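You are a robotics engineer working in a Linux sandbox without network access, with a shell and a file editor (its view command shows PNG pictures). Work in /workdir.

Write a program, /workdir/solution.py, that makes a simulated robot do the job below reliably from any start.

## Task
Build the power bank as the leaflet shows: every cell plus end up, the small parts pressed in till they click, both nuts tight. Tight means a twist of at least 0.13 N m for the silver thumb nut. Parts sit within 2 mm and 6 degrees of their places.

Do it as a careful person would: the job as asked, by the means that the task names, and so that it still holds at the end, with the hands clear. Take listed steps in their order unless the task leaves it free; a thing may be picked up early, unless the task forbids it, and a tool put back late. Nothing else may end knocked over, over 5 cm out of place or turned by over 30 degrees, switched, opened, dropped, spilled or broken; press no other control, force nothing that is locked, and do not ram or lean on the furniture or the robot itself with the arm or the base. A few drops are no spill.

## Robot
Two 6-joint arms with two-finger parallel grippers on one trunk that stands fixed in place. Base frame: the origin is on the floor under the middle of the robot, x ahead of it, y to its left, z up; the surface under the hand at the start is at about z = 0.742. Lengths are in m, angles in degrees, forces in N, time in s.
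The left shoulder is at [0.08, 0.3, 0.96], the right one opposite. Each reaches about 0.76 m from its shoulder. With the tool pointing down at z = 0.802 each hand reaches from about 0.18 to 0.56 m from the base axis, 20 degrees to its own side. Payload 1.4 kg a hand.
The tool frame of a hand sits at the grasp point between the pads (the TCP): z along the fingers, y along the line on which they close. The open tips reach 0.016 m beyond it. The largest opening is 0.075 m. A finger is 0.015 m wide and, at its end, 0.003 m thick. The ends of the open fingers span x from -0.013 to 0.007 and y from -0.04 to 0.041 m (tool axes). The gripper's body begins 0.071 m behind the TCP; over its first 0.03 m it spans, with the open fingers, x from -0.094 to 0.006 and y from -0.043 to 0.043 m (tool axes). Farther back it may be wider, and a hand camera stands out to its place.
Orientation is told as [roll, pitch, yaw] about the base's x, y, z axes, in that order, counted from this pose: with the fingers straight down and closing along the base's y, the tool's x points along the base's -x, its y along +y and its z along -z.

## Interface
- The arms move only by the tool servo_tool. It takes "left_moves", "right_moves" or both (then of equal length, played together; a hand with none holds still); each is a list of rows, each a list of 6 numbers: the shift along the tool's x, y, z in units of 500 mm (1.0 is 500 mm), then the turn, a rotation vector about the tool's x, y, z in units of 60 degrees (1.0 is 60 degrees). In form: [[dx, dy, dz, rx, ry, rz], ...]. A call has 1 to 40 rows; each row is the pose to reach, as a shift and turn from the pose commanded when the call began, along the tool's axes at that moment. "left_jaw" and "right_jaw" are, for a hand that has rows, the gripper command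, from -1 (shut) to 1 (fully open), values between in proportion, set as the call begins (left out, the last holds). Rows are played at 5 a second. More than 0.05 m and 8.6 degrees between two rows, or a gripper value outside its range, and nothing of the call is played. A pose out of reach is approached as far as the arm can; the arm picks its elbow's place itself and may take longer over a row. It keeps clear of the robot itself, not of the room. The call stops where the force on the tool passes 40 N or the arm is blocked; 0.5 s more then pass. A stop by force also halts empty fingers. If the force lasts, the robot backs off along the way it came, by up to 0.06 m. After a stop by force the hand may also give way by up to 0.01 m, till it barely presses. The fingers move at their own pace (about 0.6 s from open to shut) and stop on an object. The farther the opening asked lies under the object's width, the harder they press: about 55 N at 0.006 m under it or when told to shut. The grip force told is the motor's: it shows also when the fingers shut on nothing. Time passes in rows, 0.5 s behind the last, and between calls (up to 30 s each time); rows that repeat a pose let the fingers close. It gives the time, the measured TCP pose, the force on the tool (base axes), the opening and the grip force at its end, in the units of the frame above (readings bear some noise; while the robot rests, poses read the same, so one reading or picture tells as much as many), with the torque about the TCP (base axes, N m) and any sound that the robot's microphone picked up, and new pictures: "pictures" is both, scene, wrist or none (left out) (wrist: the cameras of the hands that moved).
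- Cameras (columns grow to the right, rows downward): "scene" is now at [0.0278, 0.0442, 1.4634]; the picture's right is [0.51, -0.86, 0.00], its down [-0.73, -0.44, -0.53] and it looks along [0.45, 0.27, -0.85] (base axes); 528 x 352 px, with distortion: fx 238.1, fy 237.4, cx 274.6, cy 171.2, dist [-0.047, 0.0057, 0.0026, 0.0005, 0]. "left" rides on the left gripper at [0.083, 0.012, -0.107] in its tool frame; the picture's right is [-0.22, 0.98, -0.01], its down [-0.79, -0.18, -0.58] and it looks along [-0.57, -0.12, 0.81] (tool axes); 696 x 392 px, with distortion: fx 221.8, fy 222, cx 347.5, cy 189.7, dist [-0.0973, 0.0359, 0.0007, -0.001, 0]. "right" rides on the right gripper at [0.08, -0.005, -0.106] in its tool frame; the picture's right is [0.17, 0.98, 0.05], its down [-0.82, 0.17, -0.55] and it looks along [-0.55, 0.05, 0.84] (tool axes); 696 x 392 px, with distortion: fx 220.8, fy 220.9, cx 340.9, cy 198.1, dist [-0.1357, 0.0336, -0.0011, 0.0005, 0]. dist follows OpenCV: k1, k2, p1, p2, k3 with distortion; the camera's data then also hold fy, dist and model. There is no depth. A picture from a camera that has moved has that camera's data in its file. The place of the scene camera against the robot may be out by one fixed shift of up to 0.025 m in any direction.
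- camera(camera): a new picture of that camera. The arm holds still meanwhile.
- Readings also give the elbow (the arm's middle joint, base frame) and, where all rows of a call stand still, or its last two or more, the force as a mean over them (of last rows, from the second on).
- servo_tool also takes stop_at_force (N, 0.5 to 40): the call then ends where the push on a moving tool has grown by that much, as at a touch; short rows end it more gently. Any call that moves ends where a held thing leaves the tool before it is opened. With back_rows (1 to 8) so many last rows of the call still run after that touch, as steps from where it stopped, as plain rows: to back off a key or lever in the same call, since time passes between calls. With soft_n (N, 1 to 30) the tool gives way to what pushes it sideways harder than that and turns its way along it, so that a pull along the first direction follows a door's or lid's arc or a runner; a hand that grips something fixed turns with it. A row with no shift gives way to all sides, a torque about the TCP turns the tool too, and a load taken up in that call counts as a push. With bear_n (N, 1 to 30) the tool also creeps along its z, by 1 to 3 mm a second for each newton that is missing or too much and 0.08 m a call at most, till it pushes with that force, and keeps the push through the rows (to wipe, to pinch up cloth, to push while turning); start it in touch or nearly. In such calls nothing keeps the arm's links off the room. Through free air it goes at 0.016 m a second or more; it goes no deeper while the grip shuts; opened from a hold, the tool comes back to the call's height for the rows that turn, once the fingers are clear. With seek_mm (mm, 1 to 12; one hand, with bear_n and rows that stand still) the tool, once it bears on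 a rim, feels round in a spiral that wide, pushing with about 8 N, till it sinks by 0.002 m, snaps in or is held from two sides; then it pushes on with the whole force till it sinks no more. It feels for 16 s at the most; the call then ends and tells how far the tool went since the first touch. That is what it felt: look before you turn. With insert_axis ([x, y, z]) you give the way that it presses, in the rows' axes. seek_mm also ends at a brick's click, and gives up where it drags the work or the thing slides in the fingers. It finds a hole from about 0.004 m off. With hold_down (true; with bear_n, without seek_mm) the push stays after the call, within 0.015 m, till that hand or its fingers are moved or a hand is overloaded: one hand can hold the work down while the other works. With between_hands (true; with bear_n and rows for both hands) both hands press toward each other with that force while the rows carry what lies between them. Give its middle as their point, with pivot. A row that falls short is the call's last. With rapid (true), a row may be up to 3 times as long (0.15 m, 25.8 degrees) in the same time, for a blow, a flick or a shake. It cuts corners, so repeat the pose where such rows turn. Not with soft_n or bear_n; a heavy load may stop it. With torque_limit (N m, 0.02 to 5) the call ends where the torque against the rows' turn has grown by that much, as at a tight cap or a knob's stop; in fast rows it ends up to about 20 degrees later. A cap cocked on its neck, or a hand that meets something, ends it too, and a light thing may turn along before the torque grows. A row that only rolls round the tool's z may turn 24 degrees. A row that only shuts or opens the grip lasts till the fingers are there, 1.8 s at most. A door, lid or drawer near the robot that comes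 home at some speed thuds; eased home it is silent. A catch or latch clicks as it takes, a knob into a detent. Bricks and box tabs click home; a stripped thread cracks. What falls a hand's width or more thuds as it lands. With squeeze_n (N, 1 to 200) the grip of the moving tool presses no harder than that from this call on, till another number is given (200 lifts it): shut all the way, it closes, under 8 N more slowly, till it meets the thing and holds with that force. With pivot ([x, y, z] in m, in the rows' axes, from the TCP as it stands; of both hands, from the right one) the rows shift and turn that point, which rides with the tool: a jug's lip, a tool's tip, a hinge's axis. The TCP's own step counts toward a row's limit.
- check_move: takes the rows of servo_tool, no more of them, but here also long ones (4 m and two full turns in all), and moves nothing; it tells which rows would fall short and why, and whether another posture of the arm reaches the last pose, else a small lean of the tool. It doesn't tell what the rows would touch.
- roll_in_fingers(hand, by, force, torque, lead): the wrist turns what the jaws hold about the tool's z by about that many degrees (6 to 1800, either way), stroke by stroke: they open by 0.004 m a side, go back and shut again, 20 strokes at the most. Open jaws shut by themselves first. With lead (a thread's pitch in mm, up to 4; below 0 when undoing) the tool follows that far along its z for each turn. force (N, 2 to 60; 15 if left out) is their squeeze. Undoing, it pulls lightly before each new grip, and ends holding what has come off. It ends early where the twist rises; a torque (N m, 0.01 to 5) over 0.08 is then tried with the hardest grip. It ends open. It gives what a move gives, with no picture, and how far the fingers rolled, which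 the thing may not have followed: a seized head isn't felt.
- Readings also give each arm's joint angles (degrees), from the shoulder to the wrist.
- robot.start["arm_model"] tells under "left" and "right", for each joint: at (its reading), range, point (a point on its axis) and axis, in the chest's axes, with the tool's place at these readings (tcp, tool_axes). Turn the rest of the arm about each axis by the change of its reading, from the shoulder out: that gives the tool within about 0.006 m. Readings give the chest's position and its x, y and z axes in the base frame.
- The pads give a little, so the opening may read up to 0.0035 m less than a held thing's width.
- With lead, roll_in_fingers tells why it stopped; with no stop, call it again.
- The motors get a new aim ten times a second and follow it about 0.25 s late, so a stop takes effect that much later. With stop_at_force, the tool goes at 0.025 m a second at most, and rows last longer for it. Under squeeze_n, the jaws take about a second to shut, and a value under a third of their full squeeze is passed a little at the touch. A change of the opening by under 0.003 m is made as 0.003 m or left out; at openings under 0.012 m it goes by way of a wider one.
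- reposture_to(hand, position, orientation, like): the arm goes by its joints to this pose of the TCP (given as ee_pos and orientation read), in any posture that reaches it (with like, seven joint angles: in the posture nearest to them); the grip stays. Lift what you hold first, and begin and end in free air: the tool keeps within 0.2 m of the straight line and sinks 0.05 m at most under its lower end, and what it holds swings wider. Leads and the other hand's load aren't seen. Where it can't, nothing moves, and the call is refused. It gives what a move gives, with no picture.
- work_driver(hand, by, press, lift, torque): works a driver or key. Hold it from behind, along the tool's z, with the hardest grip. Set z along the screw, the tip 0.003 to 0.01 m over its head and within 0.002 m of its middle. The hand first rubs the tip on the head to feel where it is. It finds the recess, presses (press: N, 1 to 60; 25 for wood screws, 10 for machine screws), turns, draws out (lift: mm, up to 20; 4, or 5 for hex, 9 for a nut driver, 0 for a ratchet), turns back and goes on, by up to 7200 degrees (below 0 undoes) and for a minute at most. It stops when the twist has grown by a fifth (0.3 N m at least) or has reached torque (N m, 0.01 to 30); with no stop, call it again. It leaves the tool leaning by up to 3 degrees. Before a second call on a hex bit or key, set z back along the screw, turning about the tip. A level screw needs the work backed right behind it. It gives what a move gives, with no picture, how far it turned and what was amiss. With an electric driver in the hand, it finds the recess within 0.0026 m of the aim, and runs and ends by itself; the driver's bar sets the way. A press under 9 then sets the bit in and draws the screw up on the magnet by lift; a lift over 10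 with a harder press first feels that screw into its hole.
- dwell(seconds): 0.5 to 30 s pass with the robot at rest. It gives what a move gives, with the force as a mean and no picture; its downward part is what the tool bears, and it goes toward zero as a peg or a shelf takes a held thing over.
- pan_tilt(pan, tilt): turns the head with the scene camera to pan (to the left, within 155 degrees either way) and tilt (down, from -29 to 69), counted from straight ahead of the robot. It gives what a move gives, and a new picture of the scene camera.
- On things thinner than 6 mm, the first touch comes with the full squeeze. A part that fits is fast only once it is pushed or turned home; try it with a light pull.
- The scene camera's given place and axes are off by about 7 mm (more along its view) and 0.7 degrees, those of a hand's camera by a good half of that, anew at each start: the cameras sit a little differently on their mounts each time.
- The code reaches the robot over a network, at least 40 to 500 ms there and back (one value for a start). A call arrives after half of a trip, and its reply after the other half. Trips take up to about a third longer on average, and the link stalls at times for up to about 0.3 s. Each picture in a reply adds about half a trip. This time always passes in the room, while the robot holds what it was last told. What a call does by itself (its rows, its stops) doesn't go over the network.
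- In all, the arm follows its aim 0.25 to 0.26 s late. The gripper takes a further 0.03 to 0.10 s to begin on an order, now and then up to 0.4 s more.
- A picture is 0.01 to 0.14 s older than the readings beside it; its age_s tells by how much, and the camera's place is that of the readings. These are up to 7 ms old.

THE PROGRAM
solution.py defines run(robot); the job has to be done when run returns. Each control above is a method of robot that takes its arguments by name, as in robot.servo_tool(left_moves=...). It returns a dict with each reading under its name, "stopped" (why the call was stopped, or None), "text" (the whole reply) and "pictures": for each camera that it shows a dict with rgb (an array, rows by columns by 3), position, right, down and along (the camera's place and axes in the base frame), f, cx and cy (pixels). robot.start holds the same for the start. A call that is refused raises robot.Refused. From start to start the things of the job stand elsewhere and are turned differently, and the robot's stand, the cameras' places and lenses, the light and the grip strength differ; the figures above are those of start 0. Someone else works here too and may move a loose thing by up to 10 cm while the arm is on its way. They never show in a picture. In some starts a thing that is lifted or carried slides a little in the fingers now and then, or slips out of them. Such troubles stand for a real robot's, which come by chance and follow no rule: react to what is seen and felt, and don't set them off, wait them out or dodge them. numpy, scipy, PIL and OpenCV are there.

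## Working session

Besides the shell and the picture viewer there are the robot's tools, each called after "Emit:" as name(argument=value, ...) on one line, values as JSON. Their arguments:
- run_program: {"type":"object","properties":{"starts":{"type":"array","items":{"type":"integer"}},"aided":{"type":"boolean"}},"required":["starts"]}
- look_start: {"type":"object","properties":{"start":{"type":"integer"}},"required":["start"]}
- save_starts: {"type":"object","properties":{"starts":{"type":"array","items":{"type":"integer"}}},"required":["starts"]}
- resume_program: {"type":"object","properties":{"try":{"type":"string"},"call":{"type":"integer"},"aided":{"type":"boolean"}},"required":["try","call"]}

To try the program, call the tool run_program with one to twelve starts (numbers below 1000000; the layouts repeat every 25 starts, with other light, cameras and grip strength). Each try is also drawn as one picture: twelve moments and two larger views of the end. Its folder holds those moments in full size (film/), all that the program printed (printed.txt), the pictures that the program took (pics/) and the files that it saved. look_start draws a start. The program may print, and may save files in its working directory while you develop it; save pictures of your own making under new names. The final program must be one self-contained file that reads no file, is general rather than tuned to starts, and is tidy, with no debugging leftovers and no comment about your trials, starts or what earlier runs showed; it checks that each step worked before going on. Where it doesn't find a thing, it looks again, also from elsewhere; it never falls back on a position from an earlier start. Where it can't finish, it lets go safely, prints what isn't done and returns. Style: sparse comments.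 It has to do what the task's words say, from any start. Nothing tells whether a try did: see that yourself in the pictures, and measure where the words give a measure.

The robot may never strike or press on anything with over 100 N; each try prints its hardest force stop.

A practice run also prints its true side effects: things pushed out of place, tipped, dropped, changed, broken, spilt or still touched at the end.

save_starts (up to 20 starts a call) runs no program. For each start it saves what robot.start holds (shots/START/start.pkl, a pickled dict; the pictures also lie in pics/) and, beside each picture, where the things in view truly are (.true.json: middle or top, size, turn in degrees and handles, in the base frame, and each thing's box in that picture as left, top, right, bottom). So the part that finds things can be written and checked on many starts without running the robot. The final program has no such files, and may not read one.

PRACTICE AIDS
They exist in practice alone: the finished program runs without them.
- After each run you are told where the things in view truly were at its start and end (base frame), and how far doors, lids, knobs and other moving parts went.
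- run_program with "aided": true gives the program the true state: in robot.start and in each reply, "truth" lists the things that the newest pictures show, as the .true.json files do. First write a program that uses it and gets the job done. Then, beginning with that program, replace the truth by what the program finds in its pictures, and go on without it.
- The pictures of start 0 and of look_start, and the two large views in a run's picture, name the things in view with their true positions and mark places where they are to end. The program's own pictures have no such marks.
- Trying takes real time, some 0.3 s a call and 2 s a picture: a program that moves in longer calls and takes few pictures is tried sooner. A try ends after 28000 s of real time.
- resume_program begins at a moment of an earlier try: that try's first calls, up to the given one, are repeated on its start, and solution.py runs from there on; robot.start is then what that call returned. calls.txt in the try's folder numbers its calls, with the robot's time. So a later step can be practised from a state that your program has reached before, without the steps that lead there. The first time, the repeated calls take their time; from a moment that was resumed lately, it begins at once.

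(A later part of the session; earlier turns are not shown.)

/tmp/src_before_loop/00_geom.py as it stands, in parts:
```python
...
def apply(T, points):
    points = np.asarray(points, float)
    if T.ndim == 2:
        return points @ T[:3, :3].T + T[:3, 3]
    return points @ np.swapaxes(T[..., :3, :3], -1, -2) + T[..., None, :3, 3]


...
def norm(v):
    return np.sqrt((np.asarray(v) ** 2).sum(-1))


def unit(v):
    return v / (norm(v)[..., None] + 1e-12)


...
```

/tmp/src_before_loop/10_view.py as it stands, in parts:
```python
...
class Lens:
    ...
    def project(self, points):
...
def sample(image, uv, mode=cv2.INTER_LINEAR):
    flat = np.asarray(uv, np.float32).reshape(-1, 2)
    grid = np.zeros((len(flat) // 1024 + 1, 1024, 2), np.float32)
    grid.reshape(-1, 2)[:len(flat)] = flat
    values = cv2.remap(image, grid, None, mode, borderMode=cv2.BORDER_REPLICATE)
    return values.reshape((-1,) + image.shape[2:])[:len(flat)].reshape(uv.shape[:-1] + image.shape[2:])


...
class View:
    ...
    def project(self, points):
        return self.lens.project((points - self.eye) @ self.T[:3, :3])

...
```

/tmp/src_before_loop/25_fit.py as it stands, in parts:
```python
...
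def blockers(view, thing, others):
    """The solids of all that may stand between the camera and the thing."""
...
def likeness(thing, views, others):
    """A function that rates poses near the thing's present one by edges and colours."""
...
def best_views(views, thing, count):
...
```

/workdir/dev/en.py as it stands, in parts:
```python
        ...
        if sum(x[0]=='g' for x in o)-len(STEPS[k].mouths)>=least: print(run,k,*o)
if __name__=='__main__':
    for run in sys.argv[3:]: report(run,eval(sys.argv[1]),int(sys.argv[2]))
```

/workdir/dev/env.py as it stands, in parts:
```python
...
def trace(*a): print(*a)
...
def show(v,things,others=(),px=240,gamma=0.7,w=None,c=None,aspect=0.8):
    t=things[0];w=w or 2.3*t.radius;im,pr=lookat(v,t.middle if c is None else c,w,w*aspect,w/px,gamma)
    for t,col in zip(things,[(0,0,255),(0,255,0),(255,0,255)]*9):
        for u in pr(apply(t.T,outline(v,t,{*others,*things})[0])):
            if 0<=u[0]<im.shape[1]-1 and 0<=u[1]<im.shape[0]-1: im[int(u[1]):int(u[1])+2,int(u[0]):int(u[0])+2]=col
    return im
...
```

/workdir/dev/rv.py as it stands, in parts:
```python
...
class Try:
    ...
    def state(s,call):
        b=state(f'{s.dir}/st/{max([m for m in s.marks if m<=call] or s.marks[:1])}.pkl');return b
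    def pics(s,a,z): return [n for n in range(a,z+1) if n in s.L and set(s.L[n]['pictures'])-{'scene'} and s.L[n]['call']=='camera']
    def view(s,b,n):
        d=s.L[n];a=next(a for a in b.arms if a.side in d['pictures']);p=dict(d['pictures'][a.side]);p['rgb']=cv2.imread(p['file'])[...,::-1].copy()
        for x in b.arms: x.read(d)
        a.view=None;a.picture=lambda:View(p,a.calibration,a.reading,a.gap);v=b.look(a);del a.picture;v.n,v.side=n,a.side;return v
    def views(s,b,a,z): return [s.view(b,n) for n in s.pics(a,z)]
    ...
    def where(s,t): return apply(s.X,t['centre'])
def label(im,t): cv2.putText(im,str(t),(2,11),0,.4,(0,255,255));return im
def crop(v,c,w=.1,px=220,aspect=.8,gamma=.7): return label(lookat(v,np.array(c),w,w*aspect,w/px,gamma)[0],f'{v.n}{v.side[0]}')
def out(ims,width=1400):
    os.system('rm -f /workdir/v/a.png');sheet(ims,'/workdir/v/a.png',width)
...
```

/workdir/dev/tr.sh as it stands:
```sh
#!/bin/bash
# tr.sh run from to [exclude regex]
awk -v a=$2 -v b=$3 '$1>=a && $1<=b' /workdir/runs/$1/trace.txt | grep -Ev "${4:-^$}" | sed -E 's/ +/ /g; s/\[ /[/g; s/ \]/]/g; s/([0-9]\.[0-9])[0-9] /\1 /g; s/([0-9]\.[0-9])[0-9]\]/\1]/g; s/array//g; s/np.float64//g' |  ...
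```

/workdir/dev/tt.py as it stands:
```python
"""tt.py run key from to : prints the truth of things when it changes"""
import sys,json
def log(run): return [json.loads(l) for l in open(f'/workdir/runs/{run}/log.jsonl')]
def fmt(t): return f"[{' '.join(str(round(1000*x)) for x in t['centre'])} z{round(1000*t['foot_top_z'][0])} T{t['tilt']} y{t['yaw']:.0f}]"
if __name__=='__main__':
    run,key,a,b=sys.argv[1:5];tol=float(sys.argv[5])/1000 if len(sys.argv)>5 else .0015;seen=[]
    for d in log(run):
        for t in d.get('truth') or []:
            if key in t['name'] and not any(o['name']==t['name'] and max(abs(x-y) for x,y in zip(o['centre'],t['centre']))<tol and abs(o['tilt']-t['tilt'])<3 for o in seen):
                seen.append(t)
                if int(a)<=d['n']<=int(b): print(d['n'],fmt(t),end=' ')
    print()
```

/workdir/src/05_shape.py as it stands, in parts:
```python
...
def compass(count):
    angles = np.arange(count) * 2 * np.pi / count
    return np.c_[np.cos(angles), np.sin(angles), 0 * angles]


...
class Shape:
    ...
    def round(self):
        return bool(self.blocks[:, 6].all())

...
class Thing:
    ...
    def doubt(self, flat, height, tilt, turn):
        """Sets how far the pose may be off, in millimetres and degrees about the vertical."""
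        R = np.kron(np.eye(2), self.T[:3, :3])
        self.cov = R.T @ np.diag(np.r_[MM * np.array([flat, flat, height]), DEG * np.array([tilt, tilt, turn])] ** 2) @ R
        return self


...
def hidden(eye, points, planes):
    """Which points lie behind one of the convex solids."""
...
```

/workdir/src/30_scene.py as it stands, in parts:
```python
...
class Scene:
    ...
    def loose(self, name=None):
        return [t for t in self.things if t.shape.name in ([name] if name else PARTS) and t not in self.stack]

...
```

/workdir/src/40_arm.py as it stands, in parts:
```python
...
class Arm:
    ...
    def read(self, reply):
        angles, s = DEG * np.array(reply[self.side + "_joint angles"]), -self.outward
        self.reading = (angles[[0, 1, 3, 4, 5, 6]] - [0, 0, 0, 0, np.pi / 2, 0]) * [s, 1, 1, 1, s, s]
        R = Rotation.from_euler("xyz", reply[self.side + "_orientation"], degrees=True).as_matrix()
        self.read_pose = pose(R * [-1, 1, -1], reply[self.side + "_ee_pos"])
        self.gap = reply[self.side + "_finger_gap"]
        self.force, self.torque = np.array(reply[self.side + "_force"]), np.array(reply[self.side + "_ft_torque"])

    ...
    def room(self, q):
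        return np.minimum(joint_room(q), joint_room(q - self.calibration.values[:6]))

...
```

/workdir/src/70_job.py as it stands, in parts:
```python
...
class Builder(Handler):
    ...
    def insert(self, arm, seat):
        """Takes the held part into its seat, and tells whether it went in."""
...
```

```bash
cd /workdir && W=150 dev/tr.sh 043_start1 2488 2566 | head -60; sed -n 41,126p dev/env.py
```

```text
2488 gap 12.1 12.6
2489 gauge [0.3 0.5 -0.1 0.4 0.0 -0.0] [36, 31] 0.9 None
2489 ADV 16 button t 6224 cpu 392
2496 gauge [-1.3 -0.5 0.9 -1.1 1.8 0.2] [41, 35] 0.7 (([-0.29, 0.57, -0.1]), 0.82)
2498 miss [-0.3 -1.6 1.1] 0.7 141
2498 trim [-0.7 -1.7 -0.7 -1.7] 141
2500 trim [-0.8 -0.4 -0.8 -0.4] 138
2502 trim [1.4 0.0 1.4 0.0] 142
2504 trim [-0.4 -0.2 -0.4 -0.2] 139
2506 depth [-0.0 -0.2 -0.9 -0.2 0.3 0.0] [-1. 0.3 1.3]
2509 depth [-0.5 -0.9 0.0 -0.3 0.3 0.1] [-0.7 -0.3 -1.]
2510 gauge [1.3 0.8 -0.0 1.2 -3.7 0.5] [40, 34] 0.7 (([-0.15, -0.1 , 0.0]), 0.78)
2512 miss [0.7 0.6 2.5] 1.0 125
2514 miss [-0.7 -0.9 -1.3] 0.5 123
2514 trim [-0.3 -0.9 -0.3 -0.9] 123
2516 trim [-1.1 0. -1.1 0.] 121
2518 trim [2.0 0.6 2.0 0.6] 125
2520 trim [-1.6 -0.0 -1.6 -0.0] 122
2522 trim [-0.2 -0.4 -0.2 -0.4] 120
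2524 depth [0.1 -0.4 -0.3 -0.2 0.1 -0.0] [-1.4 0.2 2.1]
2527 depth [0.2 -0.2 -0.4 -0.0 -0.0 -0.0] [1. 0.1 0.8]
2528 gauge [-7.2 -1.0 1.2 -5.4 22.6 -0.7] [21, 23] 0.3 (([-0.03, 0.14, 0.1]), 0.8)
2530 miss [1.6 -1.4 1.7] 0.7 192
2530 trim [1.2 -1.6 1.2 -1.6] 192
2532 trim [0.2 -0.0 0.2 -0.0] 193
2534 depth [0.2 0.5 -1.0 -0.2 0.5 0.2] [-5.7 -1.7 1.5]
2536 depth [1.2 -0.6 -0.6 -0.5 0.4 0.3] [-2. -1. 0.2]
2537 gauge [3.8 2. 1.5 2.5 -7.5 -0.4] [26, 25] 0.4 (([0.17, 0.05, -0.2]), 0.81)
2539 miss [-1.4 -0.1 1.4] 0.8 171
2539 trim [-2.0 -0.2 -2.0 -0.2] 171
2541 trim [2.7 0.3 2.7 0.3] 175
2543 trim [-0.7 -0.1 -0.7 -0.1] 170
2545 trim [-0.0 -0.7 -0.0 -0.7] 172
2547 trim [0.0 0.0 0.0 0.0] 172
2549 depth [-0.0 0.5 0.0 -0.1 0.0 0.1] [-1.4 -0.7 1.3]
2552 depth [-0.6 0.5 0.0 -0.3 0.2 0.2] [-3.3 -0.1 0.2]
2553 gauge [0.7 -0.5 -0.3 1.3 -2.5 -0.3] [28, 25] 0.6 (([-0.03, 0.03, 0.0]), 0.75)
2555 miss [-0.2 -1.9 1.4] 0.9 161
2555 trim [-0.8 -2.1 -0.8 -2.1] 161
2557 trim [-1.3 -0.4 -1.3 -0.4] 158
2559 trim [1.6 0.4 1.6 0.4] 154
2561 trim [-0.6 0.3 -0.6 0.3] 155
2563 depth [-0.4 0.3 -0.6 -0.0 0.5 -0.0] [-0.1 -0.2 2.4]
2565 depth [0.3 0.8 -0.2 0.2 0.4 -0.1] [0.8 0.1 0.8]
2566 gauge [-0.1 -0.9 -0.1 -1.2 1.2 0.] [24, 20] 0.4 (([-0.02, -0.05, 0.0]), 0.75)
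    return (255*np.clip(np.nan_to_num(np.nanmean(S,0))/255,0,1)**gamma).astype(np.uint8)[...,::-1].copy()
def ticks(im,res,step=5):
    H,W=im.shape[:2]
    for k in range(-40,41):
        d=k*step*MM/res;l=9 if k%2==0 else 4
        for a,b in(((W/2+d,0),(W/2+d,l)),((W/2+d,H),(W/2+d,H-l)),((0,H/2+d),(l,H/2+d)),((W,H/2+d),(W-l,H/2+d))): cv2.line(im,tuple(int(round(x)) for x in a),tuple(int(round(x)) for x in b),(0,0,255) if k==0 else (0,255,255))
    return im
def sheet(ims,out,width=1500):
    x=y=hh=0;M=np.zeros((4000,width,3),np.uint8)
    for im in ims:
        h,w=im.shape[:2]
        if x+w>width: x,y,hh=0,y+hh+2,0
        M[y:y+h,x:x+w]=im;x+=w+2;hh=max(hh,h)
    cv2.imwrite(out,M[:y+hh])
def lookat(v,c,w,h,res,gamma=0.7,im=None):
    """re-projects a view onto an upright virtual camera looking at c; returns picture and projector"""
    z=unit(np.array(c)-v.eye);x=unit(np.cross(z,UP));y=np.cross(z,x);d=norm(c-v.eye)
    gx,gy=np.meshgrid(np.arange(-w/2,w/2,res),np.arange(-h/2,h/2,res));uv=v.project(c+gx[...,None]*x+gy[...,None]*y)
    a=sample(v.rgb,uv,cv2.INTER_CUBIC).astype('f')*(150/np.median(v.rgb[v.free>0][::20],0));a[((uv<0)|(uv>v.lens.size)).any(-1)]=0
    def pr(P):
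        Q=np.asarray(P)-v.eye;return (np.stack([Q@x,Q@y],-1)*d/(Q@z)[...,None]+[w/2,h/2])/res
    return (255*np.clip(a/255,0,1)**gamma).astype(np.uint8)[...,::-1].copy(),pr
NAMES={'black top plate':'top plate','blue charge board':'charge board','green round cell':'green cell','pink round cell':'pink cell','silver thumb nut':'nut','square lamp chip':'lamp chip','teal case sleeve':'sleeve','white port block':'port block','yellow contact plate':'contact plate','white lamp dome':'dome','red push button':'button'}
def show(v,things,others=(),px=240,gamma=0.7,w=None,c=None,aspect=0.8):
    t=things[0];w=w or 2.3*t.radius;im,pr=lookat(v,t.middle if c is None else c,w,w*aspect,w/px,gamma)
    for t,col in zip(things,[(0,0,255),(0,255,0),(255,0,255)]*9):
        for u in pr(apply(t.T,outline(v,t,{*others,*things})[0])):
            if 0<=u[0]<im.shape[1]-1 and 0<=u[1]<im.shape[0]-1: im[int(u[1]):int(u[1])+2,int(u[0]):int(u[0])+2]=col
    return im
def measure(pairs,others):
    """pairs: (thing, views); prints corrections of each rim and line"""
    sh=pairs[0][0].shape;E=sh.edges.copy();ids={t:i for i,t in enumerate(dict.fromkeys(sh.tags))};sh.edges[:,7]=np.sign(E[:,7])*[ids[t]+1 for t in sh.tags];R={}
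    for thing,views in pairs:
        for v in views:
            P,Tn,W=outline(v,thing,others)
            if len(P)<4: continue
            uv,n,f,su,pl=edge_offsets(v,thing.T,P,Tn,2.5);pull=(v.slopes(apply(thing.T,P),sh.scale*thing.T[:3,:3].T)@n[...,None])[...,0]
            for t,i in ids.items():
                k=W==i+1;p=P[k]/sh.scale
                if t[0]=='rim': o=np.cross(Tn[k],UP);J=np.c_[pull[k],(pull[k]*o)[:,:2]/2]
                else: o=unit(np.cross(Tn[k],np.cross(p-t[1:4],Tn[k])))*(t[7]>0);J=np.c_[pull[k],(pull[k]*o).sum(1)/2,0*f[k]]
                R.setdefault(t,[]).append(np.c_[J,f[k],(su*pl)[k],pl[k]])
    sh.edges=E
    for t,a in R.items():
        a=np.concatenate(a);x=np.zeros(5)
        if a[:,6].sum()<5: continue
        for it in range(15): r=a[:,5]-a[:,:5]@x;w=a[:,6]/(1+(r/0.4)**2);x=np.linalg.solve((a[:,:5].T*w)@a[:,:5]+0.3*np.eye(5),(a[:,:5].T*w)@a[:,5])
        print(' ',t[0],*[f'{z:g}' for z in t[1:]],'|',*[f'{z:.1f}' for z in x],'ok %.2f'%(a[abs(r)<.5,6].sum()/a[:,7].sum()))
def compare(sc,truth):
    """rigidly aligns truth to the found things; prints misses"""
    A=[(NAMES[t['name']],np.array(t['centre']),t) for t in truth if t['name'] in NAMES];X=np.eye(4)
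    for tol in(0.05,0.02,0.008,0.005):
        P=[]
        for n,c,t in A:
            m=min(sc.named(n),key=lambda a:norm(a.middle-apply(X,c)),default=None);P.append((c,m.middle if m else c+1,m))
        a,b=np.array([p[0] for p in P]),np.array([p[1] for p in P]);k=norm(apply(X,a)-b)<tol
        R=Rotation.align_vectors(b[k]-b[k].mean(0),a[k]-a[k].mean(0))[0].as_matrix();X=pose(R,b[k].mean(0)-R@a[k].mean(0))
    e=(b-apply(X,a))/MM;z0=min(t['foot_top_z'][0] for t in truth);sz=[t['size'][0] for t in truth if t['name']=='black top plate']
    bad=[(n,np.round(d).tolist()) for (n,c,t),d in zip(A,e) if norm(d)>3.5]+[(n,'yaw') for (n,c,t),p in zip(A,P) if p[2] and n in('top plate','contact plate','charge board') and abs(wrap(heading(p[2].T)-t['yaw']*DEG))>0.1]
    print('  tilt',X[:2,2]/DEG,'level %.1f'%((sc.level-apply(X,[*sc.holder.T[:2,3],z0])[2])/MM),'size %.1f'%(116*sc.holder.shape.scale/MM),sz,'rms',e[k].std(0),'BAD',bad,'missing',[n for n,c in {'rack':1,**PARTS}.items() if len(sc.named(n))<c])
    return X
def save(b,name):
    r=b.robot;b.calls=r.n
    for o in [b]+b.arms: o.robot=None
    pickle.dump(b,open(name+'.pkl','wb'));print('SAVED',name,'call',r.n)
    for o in [b]+b.arms: o.robot=r
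def restore(f,robot=None,cls=None):
    b=pickle.load(open(f'/workdir/runs/{f}.pkl','rb'))
    for o in [b]+b.arms: o.robot=robot
    if robot: robot.n=getattr(b,'calls',164)
    for n,s in make_shapes().items():
        o=b.scene.shapes.setdefault(n,s);sc=o.scale;o.__dict__=dict(s.__dict__,scale=sc)
    if cls: b.__class__=cls
    return b
def snap(b,ts,ims,w=.13,px=300):
    for a in b.arms: ims.append(show(b.look(a),ts,b.scene.things,px,w=w))
    sheet(ims,'/workdir/v/a.png')
def placed(b,run,calls=None):
    """the hand pictures of a run, placed by the landmarks of state b: {call: view}"""
    out={}
    for d in load(f'/workdir/runs/{run}',False)[1:]:
        for a in b.arms:
            if a.side in d['pictures'] and (calls is None or d['n'] in calls):
                p=d['pictures'][a.side];p['rgb']=cv2.imread(p['file'])[...,::-1].copy();a.read(d)
                v=View(p,a.calibration,a.reading,a.gap);v.mask_hand(2);b.scene.landmarks.place(v);v.side=a.side;out[d['n']]=v
    return out
```

```bash
cd /workdir && cat > /tmp/a.py <<'E'
import sys;sys.path.insert(0,'/workdir/dev')
from rv import *
ims=[]
for run,c,rng in(('043.1',2489,(2490,2528)),('043.2',1095,(1096,1124))):
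    r=Try(run);b=r.state(c);seat=b.seat
    P=r.pics(*rng);V=[r.view(b,n) for n in P]
    own=next(a for a in b.arms if a.held).side
    sel=[v for k,v in enumerate(V) if v.side!=own or (k+1<len(V) and V[k+1].side!=own) or k==2]
    for v in sel[:7]:
        ims.append(label(crop(v,seat.at(.012)[:3,3],.06,200,1),f'          {norm(v.eye-seat.at()[:3,3]):.2f}'))
out(ims,1420)
E
python /tmp/a.py
```

```text
(no output)
```

View /workdir/v/a.png

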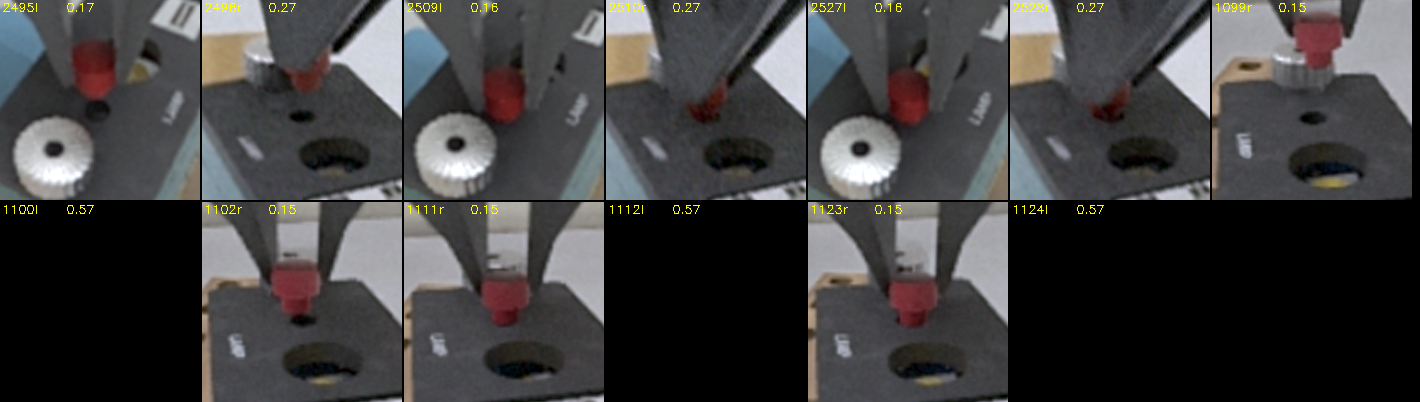

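```bash
cd /workdir && grep -l "seek_mm\"" runs/*/log.jsonl | head; for f in $(grep -l "\"seek_mm\"" runs/*/log.jsonl); do python - $f <<'E'
import json,sys
for l in open(sys.argv[1]):
    d=json.loads(l)
    if 'seek_mm' in d['kw']: print(sys.argv[1],d['n'],{k:v for k,v in d['kw'].items() if 'moves' not in k},d['stopped'],[x for x in d['text'].split('\n') if 'seek' in x or 'felt' in x][:2])
E
done | cut -c1-420 | head -20; grep -l "ADV 16\|button" runs/0[2-4]*/trace.txt | head -20; grep -h "button\|dome" runs/043_start2/*.txt | grep -v "^[0-9]" | head -5 | cut -c1-300
```

```text
runs/028_start8/log.jsonl
runs/028_start8/log.jsonl 451 {'bear_n': 10, 'seek_mm': 4, 'insert_axis': [0.09584575252022398, 0.005211858492583099, 0.9953825537223793]} None []
runs/028_start8/log.jsonl 463 {'bear_n': 10, 'seek_mm': 4, 'insert_axis': [0.12879559657756284, 6.938893903907228e-18, 0.9916711623830906]} None []
runs/028_start8/log.jsonl 475 {'bear_n': 10, 'seek_mm': 4, 'insert_axis': [0.1426289337055116, -0.0017274845316952864, 0.9897747233927636]} None []
runs/043_start1/trace.txt
runs/043_start2/trace.txt
runs/043_start4/trace.txt
runs/043_start7/trace.txt
```

```bash
cd /workdir && W=140 dev/tr.sh 028_start8 440 480 | head -30; python - <<'E'
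import json
L=[json.loads(l) for l in open('/workdir/runs/028_start8/log.jsonl')]
for i,d in enumerate(L):
    if 'seek_mm' in d['kw']: print({k:v for k,v in d.items() if k not in('truth','text','kw','pics') and 'right' not in k and 'chest' not in k and 'head' not in k and 'elbow' not in k},L[i-1]['left_ee_pos'] if 'left_ee_pos' in L[i-1] else '')
E
ls runs/043_start2; python - <<'E'
import json
L=[json.loads(l) for l in open('/workdir/runs/043_start2/log.jsonl')]
for t in L[-1]['truth']: print({k:v for k,v in t.items() if k in('name','centre','size','tilt','foot_top_z')})
E
```

```text
{'stopped': None, 'time': 863.1, 'left_ee_pos': [0.3823, -0.0375, 0.8267], 'left_orientation': [17.9, 6.5, -131.4], 'left_force': [-1.4, 1.9, 0.4], 'left_mean force': [-1.18, 2.21, 0.59], 'left_ft_torque': [0.0, 0.03, 0.05], 'left_finger_gap': 0.0309, 'left_gripper_force': 0.0, 'left_joint angles': [55.2, 38.0, 0.0, 93.7, 32.2, 100.2, -78.7], 'call': 'servo_tool', 'n': 451, 'tag': ''} 
{'stopped': None, 'time': 898.1, 'left_ee_pos': [0.3823, -0.0375, 0.8267], 'left_orientation': [17.9, 6.5, -131.4], 'left_force': [-0.8, 1.7, 0.0], 'left_mean force': [-1.19, 2.13, 0.56], 'left_ft_torque': [-0.01, 0.07, 0.02], 'left_finger_gap': 0.0309, 'left_gripper_force': 0.0, 'left_joint angles': [55.2, 38.0, 0.0, 93.7, 32.2, 100.2, -78.7], 'call': 'servo_tool', 'n': 463, 'tag': ''} 
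{'stopped': None, 'time': 932.9, 'left_ee_pos': [0.3823, -0.0375, 0.8267], 'left_orientation': [17.9, 6.5, -131.4], 'left_force': [-1.2, 2.7, 0.8], 'left_mean force': [-1.17, 2.12, 0.59], 'left_ft_torque': [0.03, 0.06, -0.01], 'left_finger_gap': 0.0309, 'left_gripper_force': 0.1, 'left_joint angles': [55.2, 38.0, 0.0, 93.7, 32.2, 100.2, -78.7], 'call': 'servo_tool', 'n': 475, 'tag': ''} 
calls.txt
film
film.png
log.jsonl
pics
printed.txt
solution.py
st
trace.txt
{'name': 'teal case sleeve', 'centre': [0.488, 0.044, 0.793], 'size': [0.121, 0.056, 0.073], 'tilt': 0, 'foot_top_z': [0.756, 0.829]}
{'name': 'black top plate', 'centre': [0.488, 0.044, 0.832], 'size': [0.121, 0.056, 0.006], 'tilt': 0, 'foot_top_z': [0.829, 0.835]}
{'name': 'blue charge board', 'centre': [0.488, 0.043, 0.819], 'size': [0.073, 0.038, 0.006], 'tilt': 0, 'foot_top_z': [0.816, 0.822]}
{'name': 'white port block', 'centre': [0.482, 0.019, 0.827], 'size': [0.017, 0.031, 0.016], 'tilt': 0, 'foot_top_z': [0.819, 0.835]}
{'name': 'silver thumb nut', 'centre': [0.475, -0.006, 0.842], 'size': [0.021, 0.021, 0.014], 'tilt': 0, 'foot_top_z': [0.835, 0.849]}
{'name': 'silver thumb nut', 'centre': [0.501, 0.093, 0.842], 'size': [0.021, 0.021, 0.014], 'tilt': 0, 'foot_top_z': [0.835, 0.849]}
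{'name': 'white lamp dome', 'centre': [0.489, 0.046, 0.839], 'size': [0.027, 0.027, 0.019], 'tilt': 0, 'foot_top_z': [0.829, 0.849]}
{'name': 'red push button', 'centre': [0.495, 0.07, 0.837], 'size': [0.014, 0.014, 0.015], 'tilt': 0, 'foot_top_z': [0.829, 0.844]}
{'name': 'black rubber bed', 'centre': [0.374, -0.509, 0.746], 'size': [0.124, 0.058, 0.005], 'tilt': 0, 'foot_top_z': [0.743, 0.748]}
{'name': 'gold phone body', 'centre': [0.392, -0.426, 0.747], 'size': [0.136, 0.064, 0.008], 'tilt': 0, 'foot_top_z': [0.743, 0.751]}
{'name': 'grey parts mat', 'centre': [0.392, -0.426, 0.737], 'size': [0.238, 0.144, 0.012], 'tilt': 0, 'foot_top_z': [0.731, 0.743]}
{'name': 'new phone screen', 'centre': [0.409, -0.342, 0.745], 'size': [0.117, 0.053, 0.003], 'tilt': 0, 'foot_top_z': [0.743, 0.746]}
{'name': 'orange pressure pad', 'centre': [0.433, -0.692, 0.735], 'size': [0.124, 0.055, 0.009], 'tilt': 0, 'foot_top_z': [0.731, 0.74]}awk: fatal: cannot open file `/workdir/runs/028_start8/trace.txt' for reading: No such file or directory
```

```bash
cd /workdir && W=130 dev/tr.sh 043_start1 2925 2975 "trim|miss" ; W=130 dev/tr.sh 043_start2 1225 1296 "trim|miss"; cat > /tmp/a.py <<'E'
import sys;sys.path.insert(0,'/workdir/dev')
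from rv import *
ims=[]
r=Try('043.1');b=r.state(2935);seat=b.seat
for n in range(2945,2972):
    d=r.L[n]
    if d['call']=='servo_tool': print(n,d['left_ee_pos'],d['left_force'],d['left_finger_gap'])
for v in r.views(b,2938,2972): ims.append(crop(v,seat.at(.012)[:3,3],.07,200,.9))
out(ims,1420)
for t in r.L[max(r.L)]['truth'][:9]: print({k:v for k,v in t.items() if k in('name','centre','tilt','foot_top_z')})
E
python /tmp/a.py
```

```text
2925 seen [-0.8 0.0 0.5] 0.6 0.8 107
2929 seen [-0.7 -0.0 0.1] 0.4 0.7 60
2931 gap 24.799999999999997 26.4
2932 gauge [-0.4 0.2 0.0 -0.0 0.4 -0.0] [48] 0.9 None
2932 ADV 17 dome t 7462 cpu 428
2939 gauge [7.4 -2.8 -10.8 -4.6 -13.1 -0.2] [11, 18] 0.4 (([0.55, -0.46, -0.3]), 0.7)
2945 depth [0.6 0.5 -2.5 0.3 0.0 0.0] [1.9 -1. -0.1]
2948 press 8 [-2.4 -0.1 4.2] 
2949 press 15 [3.2 0.3 15.6] 
2950 press 21 [-1.6 0.4 19.3] 
2951 press 27 [1.5 -0.3 26.7] 
2952 press 33 [-2.4 0.3 30.6] 
2958 inspect dome [-0.3 -0.7 1.5 -0.4 -2.6 0.5] 0.5 0.63
2958 ADV 17 dome t 7526 cpu 430
2964 press 8 [0.7 0.5 7.8] 
2965 press 15 [-1. 0.4 14.8] 
2966 press 21 [-0.8 0.5 20.9] 
2967 press 27 [-0.2 -0.4 27.] 
2968 press 33 [1.2 1. 31.2] 
2972 inspect dome [-0.5 0.3 1.6 0.1 -2.2 -0.4] 0.5 0.71
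2972 ADV 17 dome t 7552 cpu 431
2972 plan dome [449.5 340.7 837.2] left 2.2 25
2975 seen [0.0 4.6 -0.4] 0.3 0.2 151
1225 depth [0.8 -0.0 0.4 -0.8 0.0 0.2] [-3.9 -2.8 0.5]
1228 depth [0.4 0.3 -3.9 -0.5 0.3 0.2] [6.5 5.5 2.4]
1231 press 8 [-0.7 0.1 7.3] 
1232 press 15 [-4.7 -4.1 15.2] 
1233 press 21 [-0.1 -0.7 24.6] 
1234 press 27 [-0.1 -0.9 27.8] 
1235 press 33 [-0.3 -0.2 33.5] 
1241 inspect button [0.1 0.2 1.0 -1.7 -1.6 0.2] 0.6 0.8
1241 ADV 16 button t 3184 cpu 153
1250 press 8 [2.1 -0.3 8.3] 
1251 press 15 [-1.2 0.9 15.5] 
1252 press 21 [0.1 -0.7 20.4] snap
1256 inspect button [0.1 -0.0 -0.1 0.0 -0.0 -0.0] 0.1 1.0
1256 ADV 16 button t 3220 cpu 154
1256 ADV 17 dome t 3220 cpu 154
1256 plan dome [416.2 82.8 734.4] left 1.8 20
1260 seen [0.3 -0.2 0.3] 0.7 0.9 7
1262 seen [0.0 0.1 0.1] 0.6 0.8 3
1264 gap 26.2 26.9
1265 gauge [0.3 -0.3 0.2 -0.6 -0.0 1.1] [39, 35] 0.8 None
1265 ADV 17 dome t 3251 cpu 156
1273 gauge [0.0 -0.3 0.2 -2.6 -1.2 -0.5] [51] 0.7 (([0.18, -0.02, 0.0]), 0.53)
1279 depth [-0.2 0.0 -0.3 0.2 0.2 -0.1] [-3.8 2.3 1.4]
1282 depth [0.2 -0.2 -3.4 0.2 -0.0 -0.] [2.5 0.4 0.7]
1285 press 8 [0.3 0.6 9.6] 
1286 press 15 [1.6 -0.4 14.9] 
1287 press 21 [-4.1 0.1 19.5] 
1288 press 27 [2.5 -0.9 28.4] 
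1289 press 33 [2.2 -2.1 31.2] snap
1295 inspect dome [0.2 -1.5 0.4 -4.9 -3.1 -0.1] 0.5 0.67
2946 [0.4563, 0.3416, 0.8712] [1.9, 0.1, 2.3] 0.025
2948 [0.4542, 0.3409, 0.8651] [-2.4, -0.1, 4.2] 0.0248
2949 [0.4555, 0.342, 0.8608] [3.2, 0.3, 15.6] 0.0248
2950 [0.4556, 0.3406, 0.8598] [-1.6, 0.4, 19.3] 0.0248
2951 [0.4534, 0.3403, 0.8561] [1.5, -0.3, 26.7] 0.0248
2952 [0.4523, 0.3398, 0.8521] [-2.4, 0.3, 30.6] 0.0248
2953 [0.4555, 0.3412, 0.8653] [2.3, 0.5, -1.7] 0.0248
2955 [0.4558, 0.341, 0.8651] [2.4, 0.3, -1.3] 0.0389
2956 [0.4554, 0.3411, 0.8906] [0.2, 0.6, -1.7] 0.0389
2959 [0.4601, 0.3368, 0.8829] [2.9, 0.4, 0.7] 0.0
2961 [0.4569, 0.3388, 0.8728] [0.6, -0.2, 0.4] 0.0
2963 [0.4558, 0.3384, 0.8689] [-1.2, -0.5, 2.3] 0.0
2964 [0.4554, 0.3396, 0.8679] [0.7, 0.5, 7.8] 0.0
2965 [0.4551, 0.3398, 0.8663] [-1.0, 0.4, 14.8] 0.0
2966 [0.4549, 0.3391, 0.8653] [-0.8, 0.5, 20.9] 0.0
2967 [0.4522, 0.3407, 0.862] [-0.2, -0.4, 27.0] 0.0
2968 [0.4511, 0.3397, 0.8583] [1.2, 1.0, 31.2] 0.0
2969 [0.4554, 0.3382, 0.8702] [2.6, 1.2, -0.5] 0.0
2970 [0.4548, 0.3389, 0.8969] [1.9, 0.6, -1.0] 0.0
{'name': 'teal case sleeve', 'centre': [0.457, 0.339, 0.794], 'tilt': 0, 'foot_top_z': [0.758, 0.83]}
{'name': 'black top plate', 'centre': [0.457, 0.339, 0.833], 'tilt': 0, 'foot_top_z': [0.83, 0.836]}
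{'name': 'blue charge board', 'centre': [0.457, 0.339, 0.82], 'tilt': 0, 'foot_top_z': [0.817, 0.823]}
{'name': 'white port block', 'centre': [0.462, 0.315, 0.828], 'tilt': 0, 'foot_top_z': [0.82, 0.836]}
{'name': 'square lamp chip', 'centre': [0.457, 0.341, 0.823], 'tilt': 0, 'foot_top_z': [0.82, 0.826]}
{'name': 'silver thumb nut', 'centre': [0.467, 0.29, 0.843], 'tilt': 0, 'foot_top_z': [0.836, 0.849]}
{'name': 'silver thumb nut', 'centre': [0.447, 0.388, 0.843], 'tilt': 0, 'foot_top_z': [0.836, 0.849]}
{'name': 'white lamp dome', 'centre': [0.553, 0.347, 0.755], 'tilt': 0, 'foot_top_z': [0.745, 0.764]}
{'name': 'red push button', 'centre': [0.452, 0.365, 0.837], 'tilt': 0, 'foot_top_z': [0.83, 0.845]}
```

View /workdir/v/a.png

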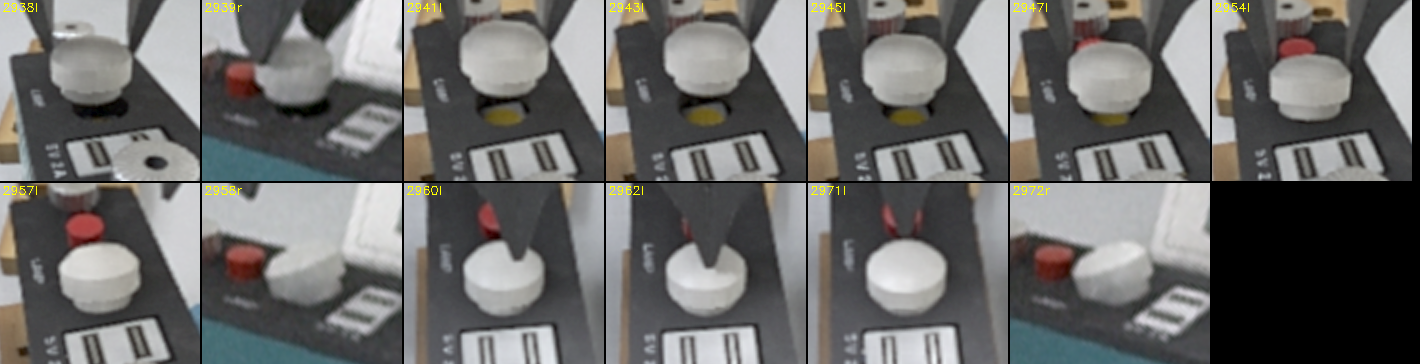

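```bash
cd /workdir && cat > dev/sl.py <<'E'
"""true slides in the fingers"""
from rv import *
def holds(r):
    L=[l.split() for l in open(r.dir+'/trace.txt') if l[:1].isdigit()];out=[]
    for w in L:
        if w[1]=='gap':
            n=int(w[0]);side='left' if 'left_moves' in r.L[n]['kw'] else 'right';z=n
            while z+1 in r.L and r.L[z+1]['kw'].get(side+'_jaw',-1)==-1 and r.L[z+1].get(side+'_finger_gap',1)>.004: z+=1
            out.append((n,z,side))
    return out
if __name__=='__main__':
  for run in sys.argv[1:]:
    r=Try(run)
    for n,z,side in holds(r):
        b=r.state(n);a=next(a for a in b.arms if a.side==side);a.residual=np.eye(4);last=None;O=[];name=None
        for k in range(n,z+1):
            d=r.L[k]
            if d['call']!='servo_tool' or not d.get('truth'): continue
            a.read(d);T=[t for t in d['truth'] if t['name'] in NAMES and name in(None,t['name'])]
            if not T: continue
            t=min(T,key=lambda t:norm(r.where(t)+UP*(t['size'][2]/2-.005)-apply(a.tool,[0,0,.008])));p=apply(inv(a.tool),r.where(t))/MM
            if last is None:
                if norm(p)>60: break
                name=t['name']
            elif norm(p-last)>2.8 and abs(a.force).max()<7: O.append(f"{k}({len(d['kw'].get(side+'_moves',[]))}r):{np.round(p-last).astype(int).tolist()}T{t['tilt']}".replace(' ',''))
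            last=p
        if O: print(run,n,z,NAMES[name],*O[:6])
E
python dev/sl.py 043.1 043.2 043.4 043.7
```

```text
043.1 157 202 pink cell 188(8r):[-3,-1,0]T1
043.1 1572 1591 contact plate 1582(15r):[-4,1,2]T2 1586(8r):[0,0,-3]T0
043.1 1612 1645 charge board 1644(8r):[-2,0,4]T1
043.1 1695 1719 port block 1718(8r):[0,-2,6]T2
043.1 1733 1814 sleeve 1735(40r):[0,0,5]T1
043.1 2680 2746 nut 2682(40r):[-15,29,33]T0 2683(38r):[70,-25,-23]T0 2686(19r):[0,-3,-5]T0 2690(15r):[-2,3,0]T0 2694(8r):[0,2,-5]T0 2700(18r):[0,-3,5]T0
043.1 2760 2768 nut 2767(8r):[1,-3,9]T0
043.1 3056 3062 top plate 3058(31r):[10,92,-82]T0 3059(17r):[0,0,4]T0 3061(9r):[2,1,-5]T0
043.2 148 196 pink cell 150(40r):[2,2,-1]T11
043.2 208 233 pink cell 210(28r):[-2,2,-1]T2
043.2 282 335 green cell 318(40r):[-1,2,2]T1
043.2 347 371 green cell 356(8r):[-3,1,0]T1
043.2 451 471 contact plate 453(40r):[-3,-2,0]T24 457(18r):[0,3,2]T0 468(23r):[-1,3,1]T1
043.2 486 500 charge board 499(8r):[5,0,2]T1
043.2 514 532 lamp chip 531(8r):[8,-1,2]T3
043.2 566 590 port block 568(30r):[3,-1,0]T2 589(9r):[15,4,8]T1
043.2 620 681 sleeve 622(40r):[3,-1,2]T7 623(20r):[-1,1,-3]T1
043.2 747 768 nut 763(40r):[3,-1,-1]T0
043.4 66 192 pink cell 69(15r):[1,-4,0]T1 105(40r):[-1,1,3]T4 106(20r):[1,-1,-3]T3 191(8r):[3,0,2]T8
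043.4 258 340 pink cell 280(17r):[0,-3,1]T1 333(10r):[1,4,-1]T1 337(6r):[-3,-2,1]T3 339(8r):[5,-3,1]T2
043.4 356 381 pink cell 358(33r):[-2,-5,0]T9
043.4 681 708 charge board 683(24r):[2,-2,-2]T0 707(8r):[7,2,14]T0
043.4 745 777 lamp chip 747(32r):[-3,1,-1]T19
043.4 795 826 port block 825(8r):[5,2,7]T2
043.7 74 142 pink cell 99(15r):[1,2,-1]T0
043.7 219 274 pink cell 273(8r):[4,-2,3]T5
043.7 295 304 sleeve 299(40r):[-3,5,-1]T2
043.7 318 325 green cell 321(28r):[-2,-3,-1]T1
043.7 337 344 pink cell 339(40r):[0,0,3]T11
043.7 366 443 pink cell 374(19r):[-1,3,1]T1
043.7 502 558 green cell 517(40r):[1,3,-1]T1 543(18r):[2,2,0]T0
043.7 574 636 green cell 576(40r):[-2,4,0]T3
043.7 700 726 contact plate 703(20r):[5,-1,3]T2 709(18r):[-2,2,2]T1 725(8r):[4,3,4]T0
```

```bash
cd /workdir && cat > /tmp/a.py <<'E'
import sys;sys.path.insert(0,'/workdir/dev')
from rv import *
ims=[]
for run,c,ns in(('043.1',2932,(2932,2938,2939)),('043.2',1265,(1265,1272,1273)),('043.1',2489,(2489,2495,2496)),('043.2',1207,(1207,1212,1213))):
    r=Try(run);b=r.state(c);a=next(a for a in b.arms if a.held)
    for n in ns:
        v=r.view(b,n);ims.append(label(show(v,[a.held],b.scene.things,232,.9,w=3.2*a.held.radius,aspect=1),f'{n} {likeness(a.held,[v],b.scene.things)(a.held.T[None],0)[0]:.2f} s{v.support:.0f}'))
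out(ims,1420)
E
python /tmp/a.py
```

```text
(no output)
```

View /workdir/v/a.png

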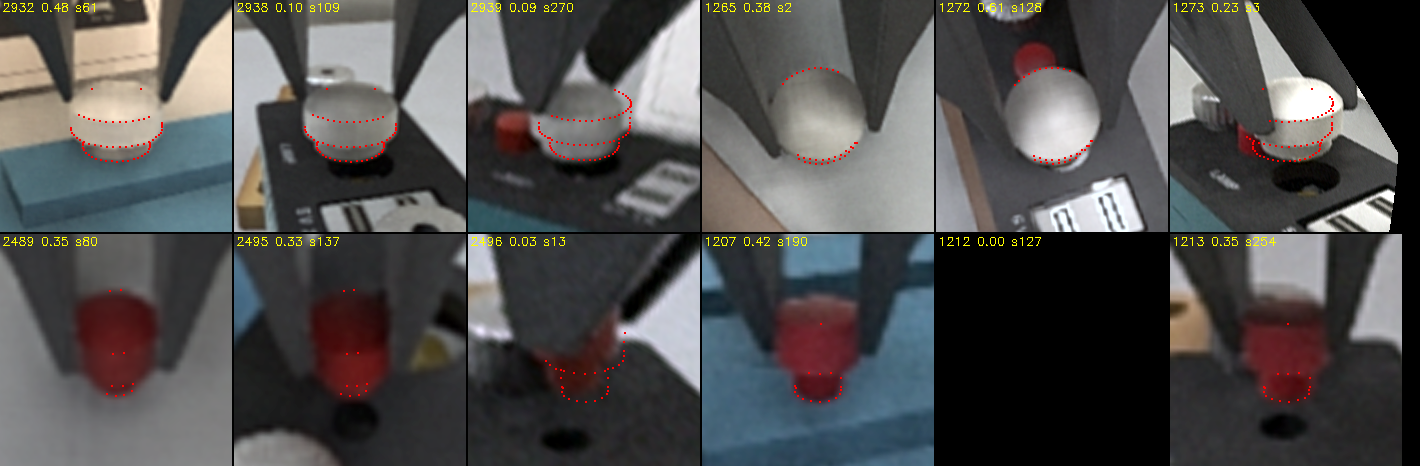

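```bash
cd /workdir && cat > /tmp/a.py <<'E'
import sys;sys.path.insert(0,'/workdir/dev')
from rv import *
ims=[]
def red(v,T,s,z):
    g=np.stack(np.meshgrid(*[np.arange(-4,4.1,.5)]*2),-1).reshape(-1,2);g=g[norm(g)<4]
    c=np.log(sample(v.tone,v.project(apply(T,s*np.c_[g,0*g[:,0]+z])))+.06);d=c[:,0]-c[:,1]
    return np.percentile(d,[15,85]),np.exp(c[:,1].mean())
for run in('043.1','043.2','043.4','043.7'):
    r=Try(run);L=[l.split() for l in open(r.dir+'/trace.txt') if l[:1].isdigit()];O=[];want=None
    for w in L:
        if w[1]=='plan': want=np.array(' '.join(w).split('[')[1].split(']')[0].split(),float)*MM if w[3]=='cell' else None
        if w[1]=='seen' and want is not None:
            n=int(w[0]);b=r.state(n-1);t=min(b.scene.loose(),key=lambda t:norm(t.middle-want));want=None
            if not t.upright: continue
            v=r.view(b,n);fit([t.doubt(3,.5,.5,3)],[v],b.scene.things);p,l=red(v,t.T,t.shape.scale,65)
            O.append(f"{n}{t.shape.name[0]}:{p[0]:.2f},{p[1]:.2f}".replace('0.','.'))
            if len(O) in(1,6,8,9): ims.append(crop(v,apply(t.T,[0,0,.062]),.035,100,1))
    print(run,*O)
out(ims,1440)
E
python /tmp/a.py
```

```text
043.1 63p:.08,.56 109p:.07,.55 151p:.07,.52 210p:.06,.43 253g:.07,.48 272g:.06,.44 311g:.07,.58 349g:.06,.38 1319g:.05,.06
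043.2 61p:.06,.41 103p:.07,.37 142p:.08,.44 204p:.06,.27 242g:.07,.43 278g:.00,.36 341g:-.03,.37 378g:.07,.50
043.4 62p:.08,.36 201p:.08,.42 254p:.05,.11 348p:.06,.23 390g:.08,.47 444g:.08,.28 474g:.04,.18 559g:.04,.11
043.7 66p:.10,.38 149p:.09,.31 177p:.09,.36 211p:.10,.43 358p:.09,.36 453g:.09,.38 498g:.01,.36 566g:.05,.17 642g:.08,.33
```

View /workdir/v/a.png

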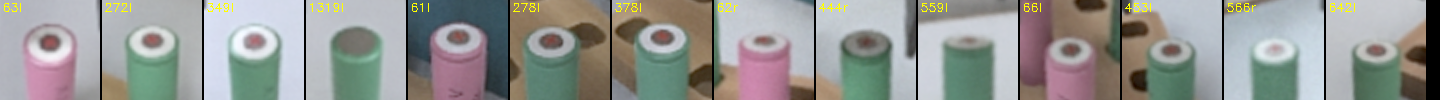

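```bash
cd /workdir && cat >> src/25_fit.py <<'E'


def plus_marks(cell, views, others, end=1):
    """How plainly each view of the cell's end shows a reddish spot in a white ring, and how large it shows the end."""
    scale, axis, found = cell.shape.scale, end * cell.T[:3, 2], [(0, 0)]
    pattern = np.r_[1.2 * compass(4), 5.7 * compass(8)] + (32.5 + 32.5 * end) * UP
    shifts = np.array(list(itertools.product(np.arange(-2, 2.1, 0.8), repeat=3))) * [1, 1, 2]
    for view in views:
        disc = apply(cell.T, scale * pattern)
        facing = unit(view.eye - disc[0]) @ axis
        if facing > 0.3 and view.room(view.project(disc)).all() and not hidden(view.eye, disc, blockers(view, cell, others)).any():
            tint = np.log(sample(view.tone, view.project(apply(cell.T, scale * (pattern + shifts[:, None])))) + 0.06) @ [1, -1.5, 0]
            found.append(((tint[:, :4].mean(1) - tint[:, 4:].max(1)).max(), facing * view.lens.f[0] * MM / norm(view.eye - disc[0])))
    return np.array(found)
E
cat > /tmp/a.py <<'E'
import sys;sys.path.insert(0,'/workdir/dev')
from rv import *
ims=[]
f=lambda M:' '.join(f'{a:.2f}/{s:.1f}'.replace('0.','.') for a,s in M[1:])
for run in('043.1','043.4','043.7'):
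    r=Try(run);L=[l.split() for l in open(r.dir+'/trace.txt') if l[:1].isdigit()];O=[];want=None
    b=r.state(0);V=r.views(b,2,r.marks[0])
    for t in b.scene.loose('pink cell')[:1]+b.scene.loose('green cell')[:1]: print(' survey',f(plus_marks(t,best_views(V,t,7),b.scene.things)))
    for w in L:
        if w[1]=='plan': want=np.array(' '.join(w).split('[')[1].split(']')[0].split(),float)*MM if w[3]=='cell' else None
        if w[1]=='seen' and want is not None:
            n=int(w[0]);b=r.state(n-1);t=min(b.scene.loose(),key=lambda t:norm(t.middle-want));want=None
            v=r.view(b,n);O.append(f(plus_marks(t,[v],b.scene.things)))
        if w[1]=='review' and w[3]=='cell':
            n=int(w[0]);b=r.state(n);c=np.array(' '.join(w).split('[')[1].split(']')[0].split(),float)*MM;t=min(b.scene.loose(),key=lambda t:norm(t.middle-c))
            if norm(t.middle-c)>.005: continue
            V=r.views(b,max(m for m in r.marks if m<n)+1,n);print(' review',n,t,round(t.T[2,2],2),'top',f(plus_marks(t,V,b.scene.things)),'bottom',f(plus_marks(t,V,b.scene.things,-1)))
            ims+=[label(show(v,[t],b.scene.things,155,.8,w=.11),n) for v in V]
    print(run,*O)
out(ims,1440)
E
python /tmp/a.py
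```

```text
 survey .77/.6 .28/.3 .35/.4 -.02/.1 .25/.1
 survey .31/.9 1.06/.6 .17/.3 .37/.4 .05/.1 .81/.6 -.00/.1
 review 1270 green cell -0.0 top .03/1.0 bottom 
 review 1316 green cell 1.0 top .06/.7 .02/.8 .05/.5 bottom 
043.1 .97/1.1 1.09/1.0 .99/1.2 .90/.9 1.03/1.0 .95/.9 1.17/.9 .84/1.0  .07/.9
 survey .68/.8 .29/.3 .04/.2 .16/.3 .05/.2 .09/.3 .02/.2
 survey 1.03/.6 .67/.5 .33/.6 .95/.7 .03/.2 .63/.4 .02/.2
043.4 .69/.6 .85/.7   .89/.8 .59/.8  
 survey .61/.8 .54/.5 .57/.6 .55/.5 .55/.4 .29/.4 .03/.2
 survey .59/.6 .54/.7 .83/.4 .52/.4 .08/.3 .35/.3 .21/.2
 review 174 pink cell 0.01 top .49/.7 bottom .02/.8
 review 354 pink cell 1.0 top 1.03/1.4 .68/1.3 .87/.7 bottom 
043.7 .72/.8 .58/.7 .73/.8 .81/.7  .35/.5 .61/.9 .71/.7 .83/.7 .91/.8 .29/.7 .73/.7
```

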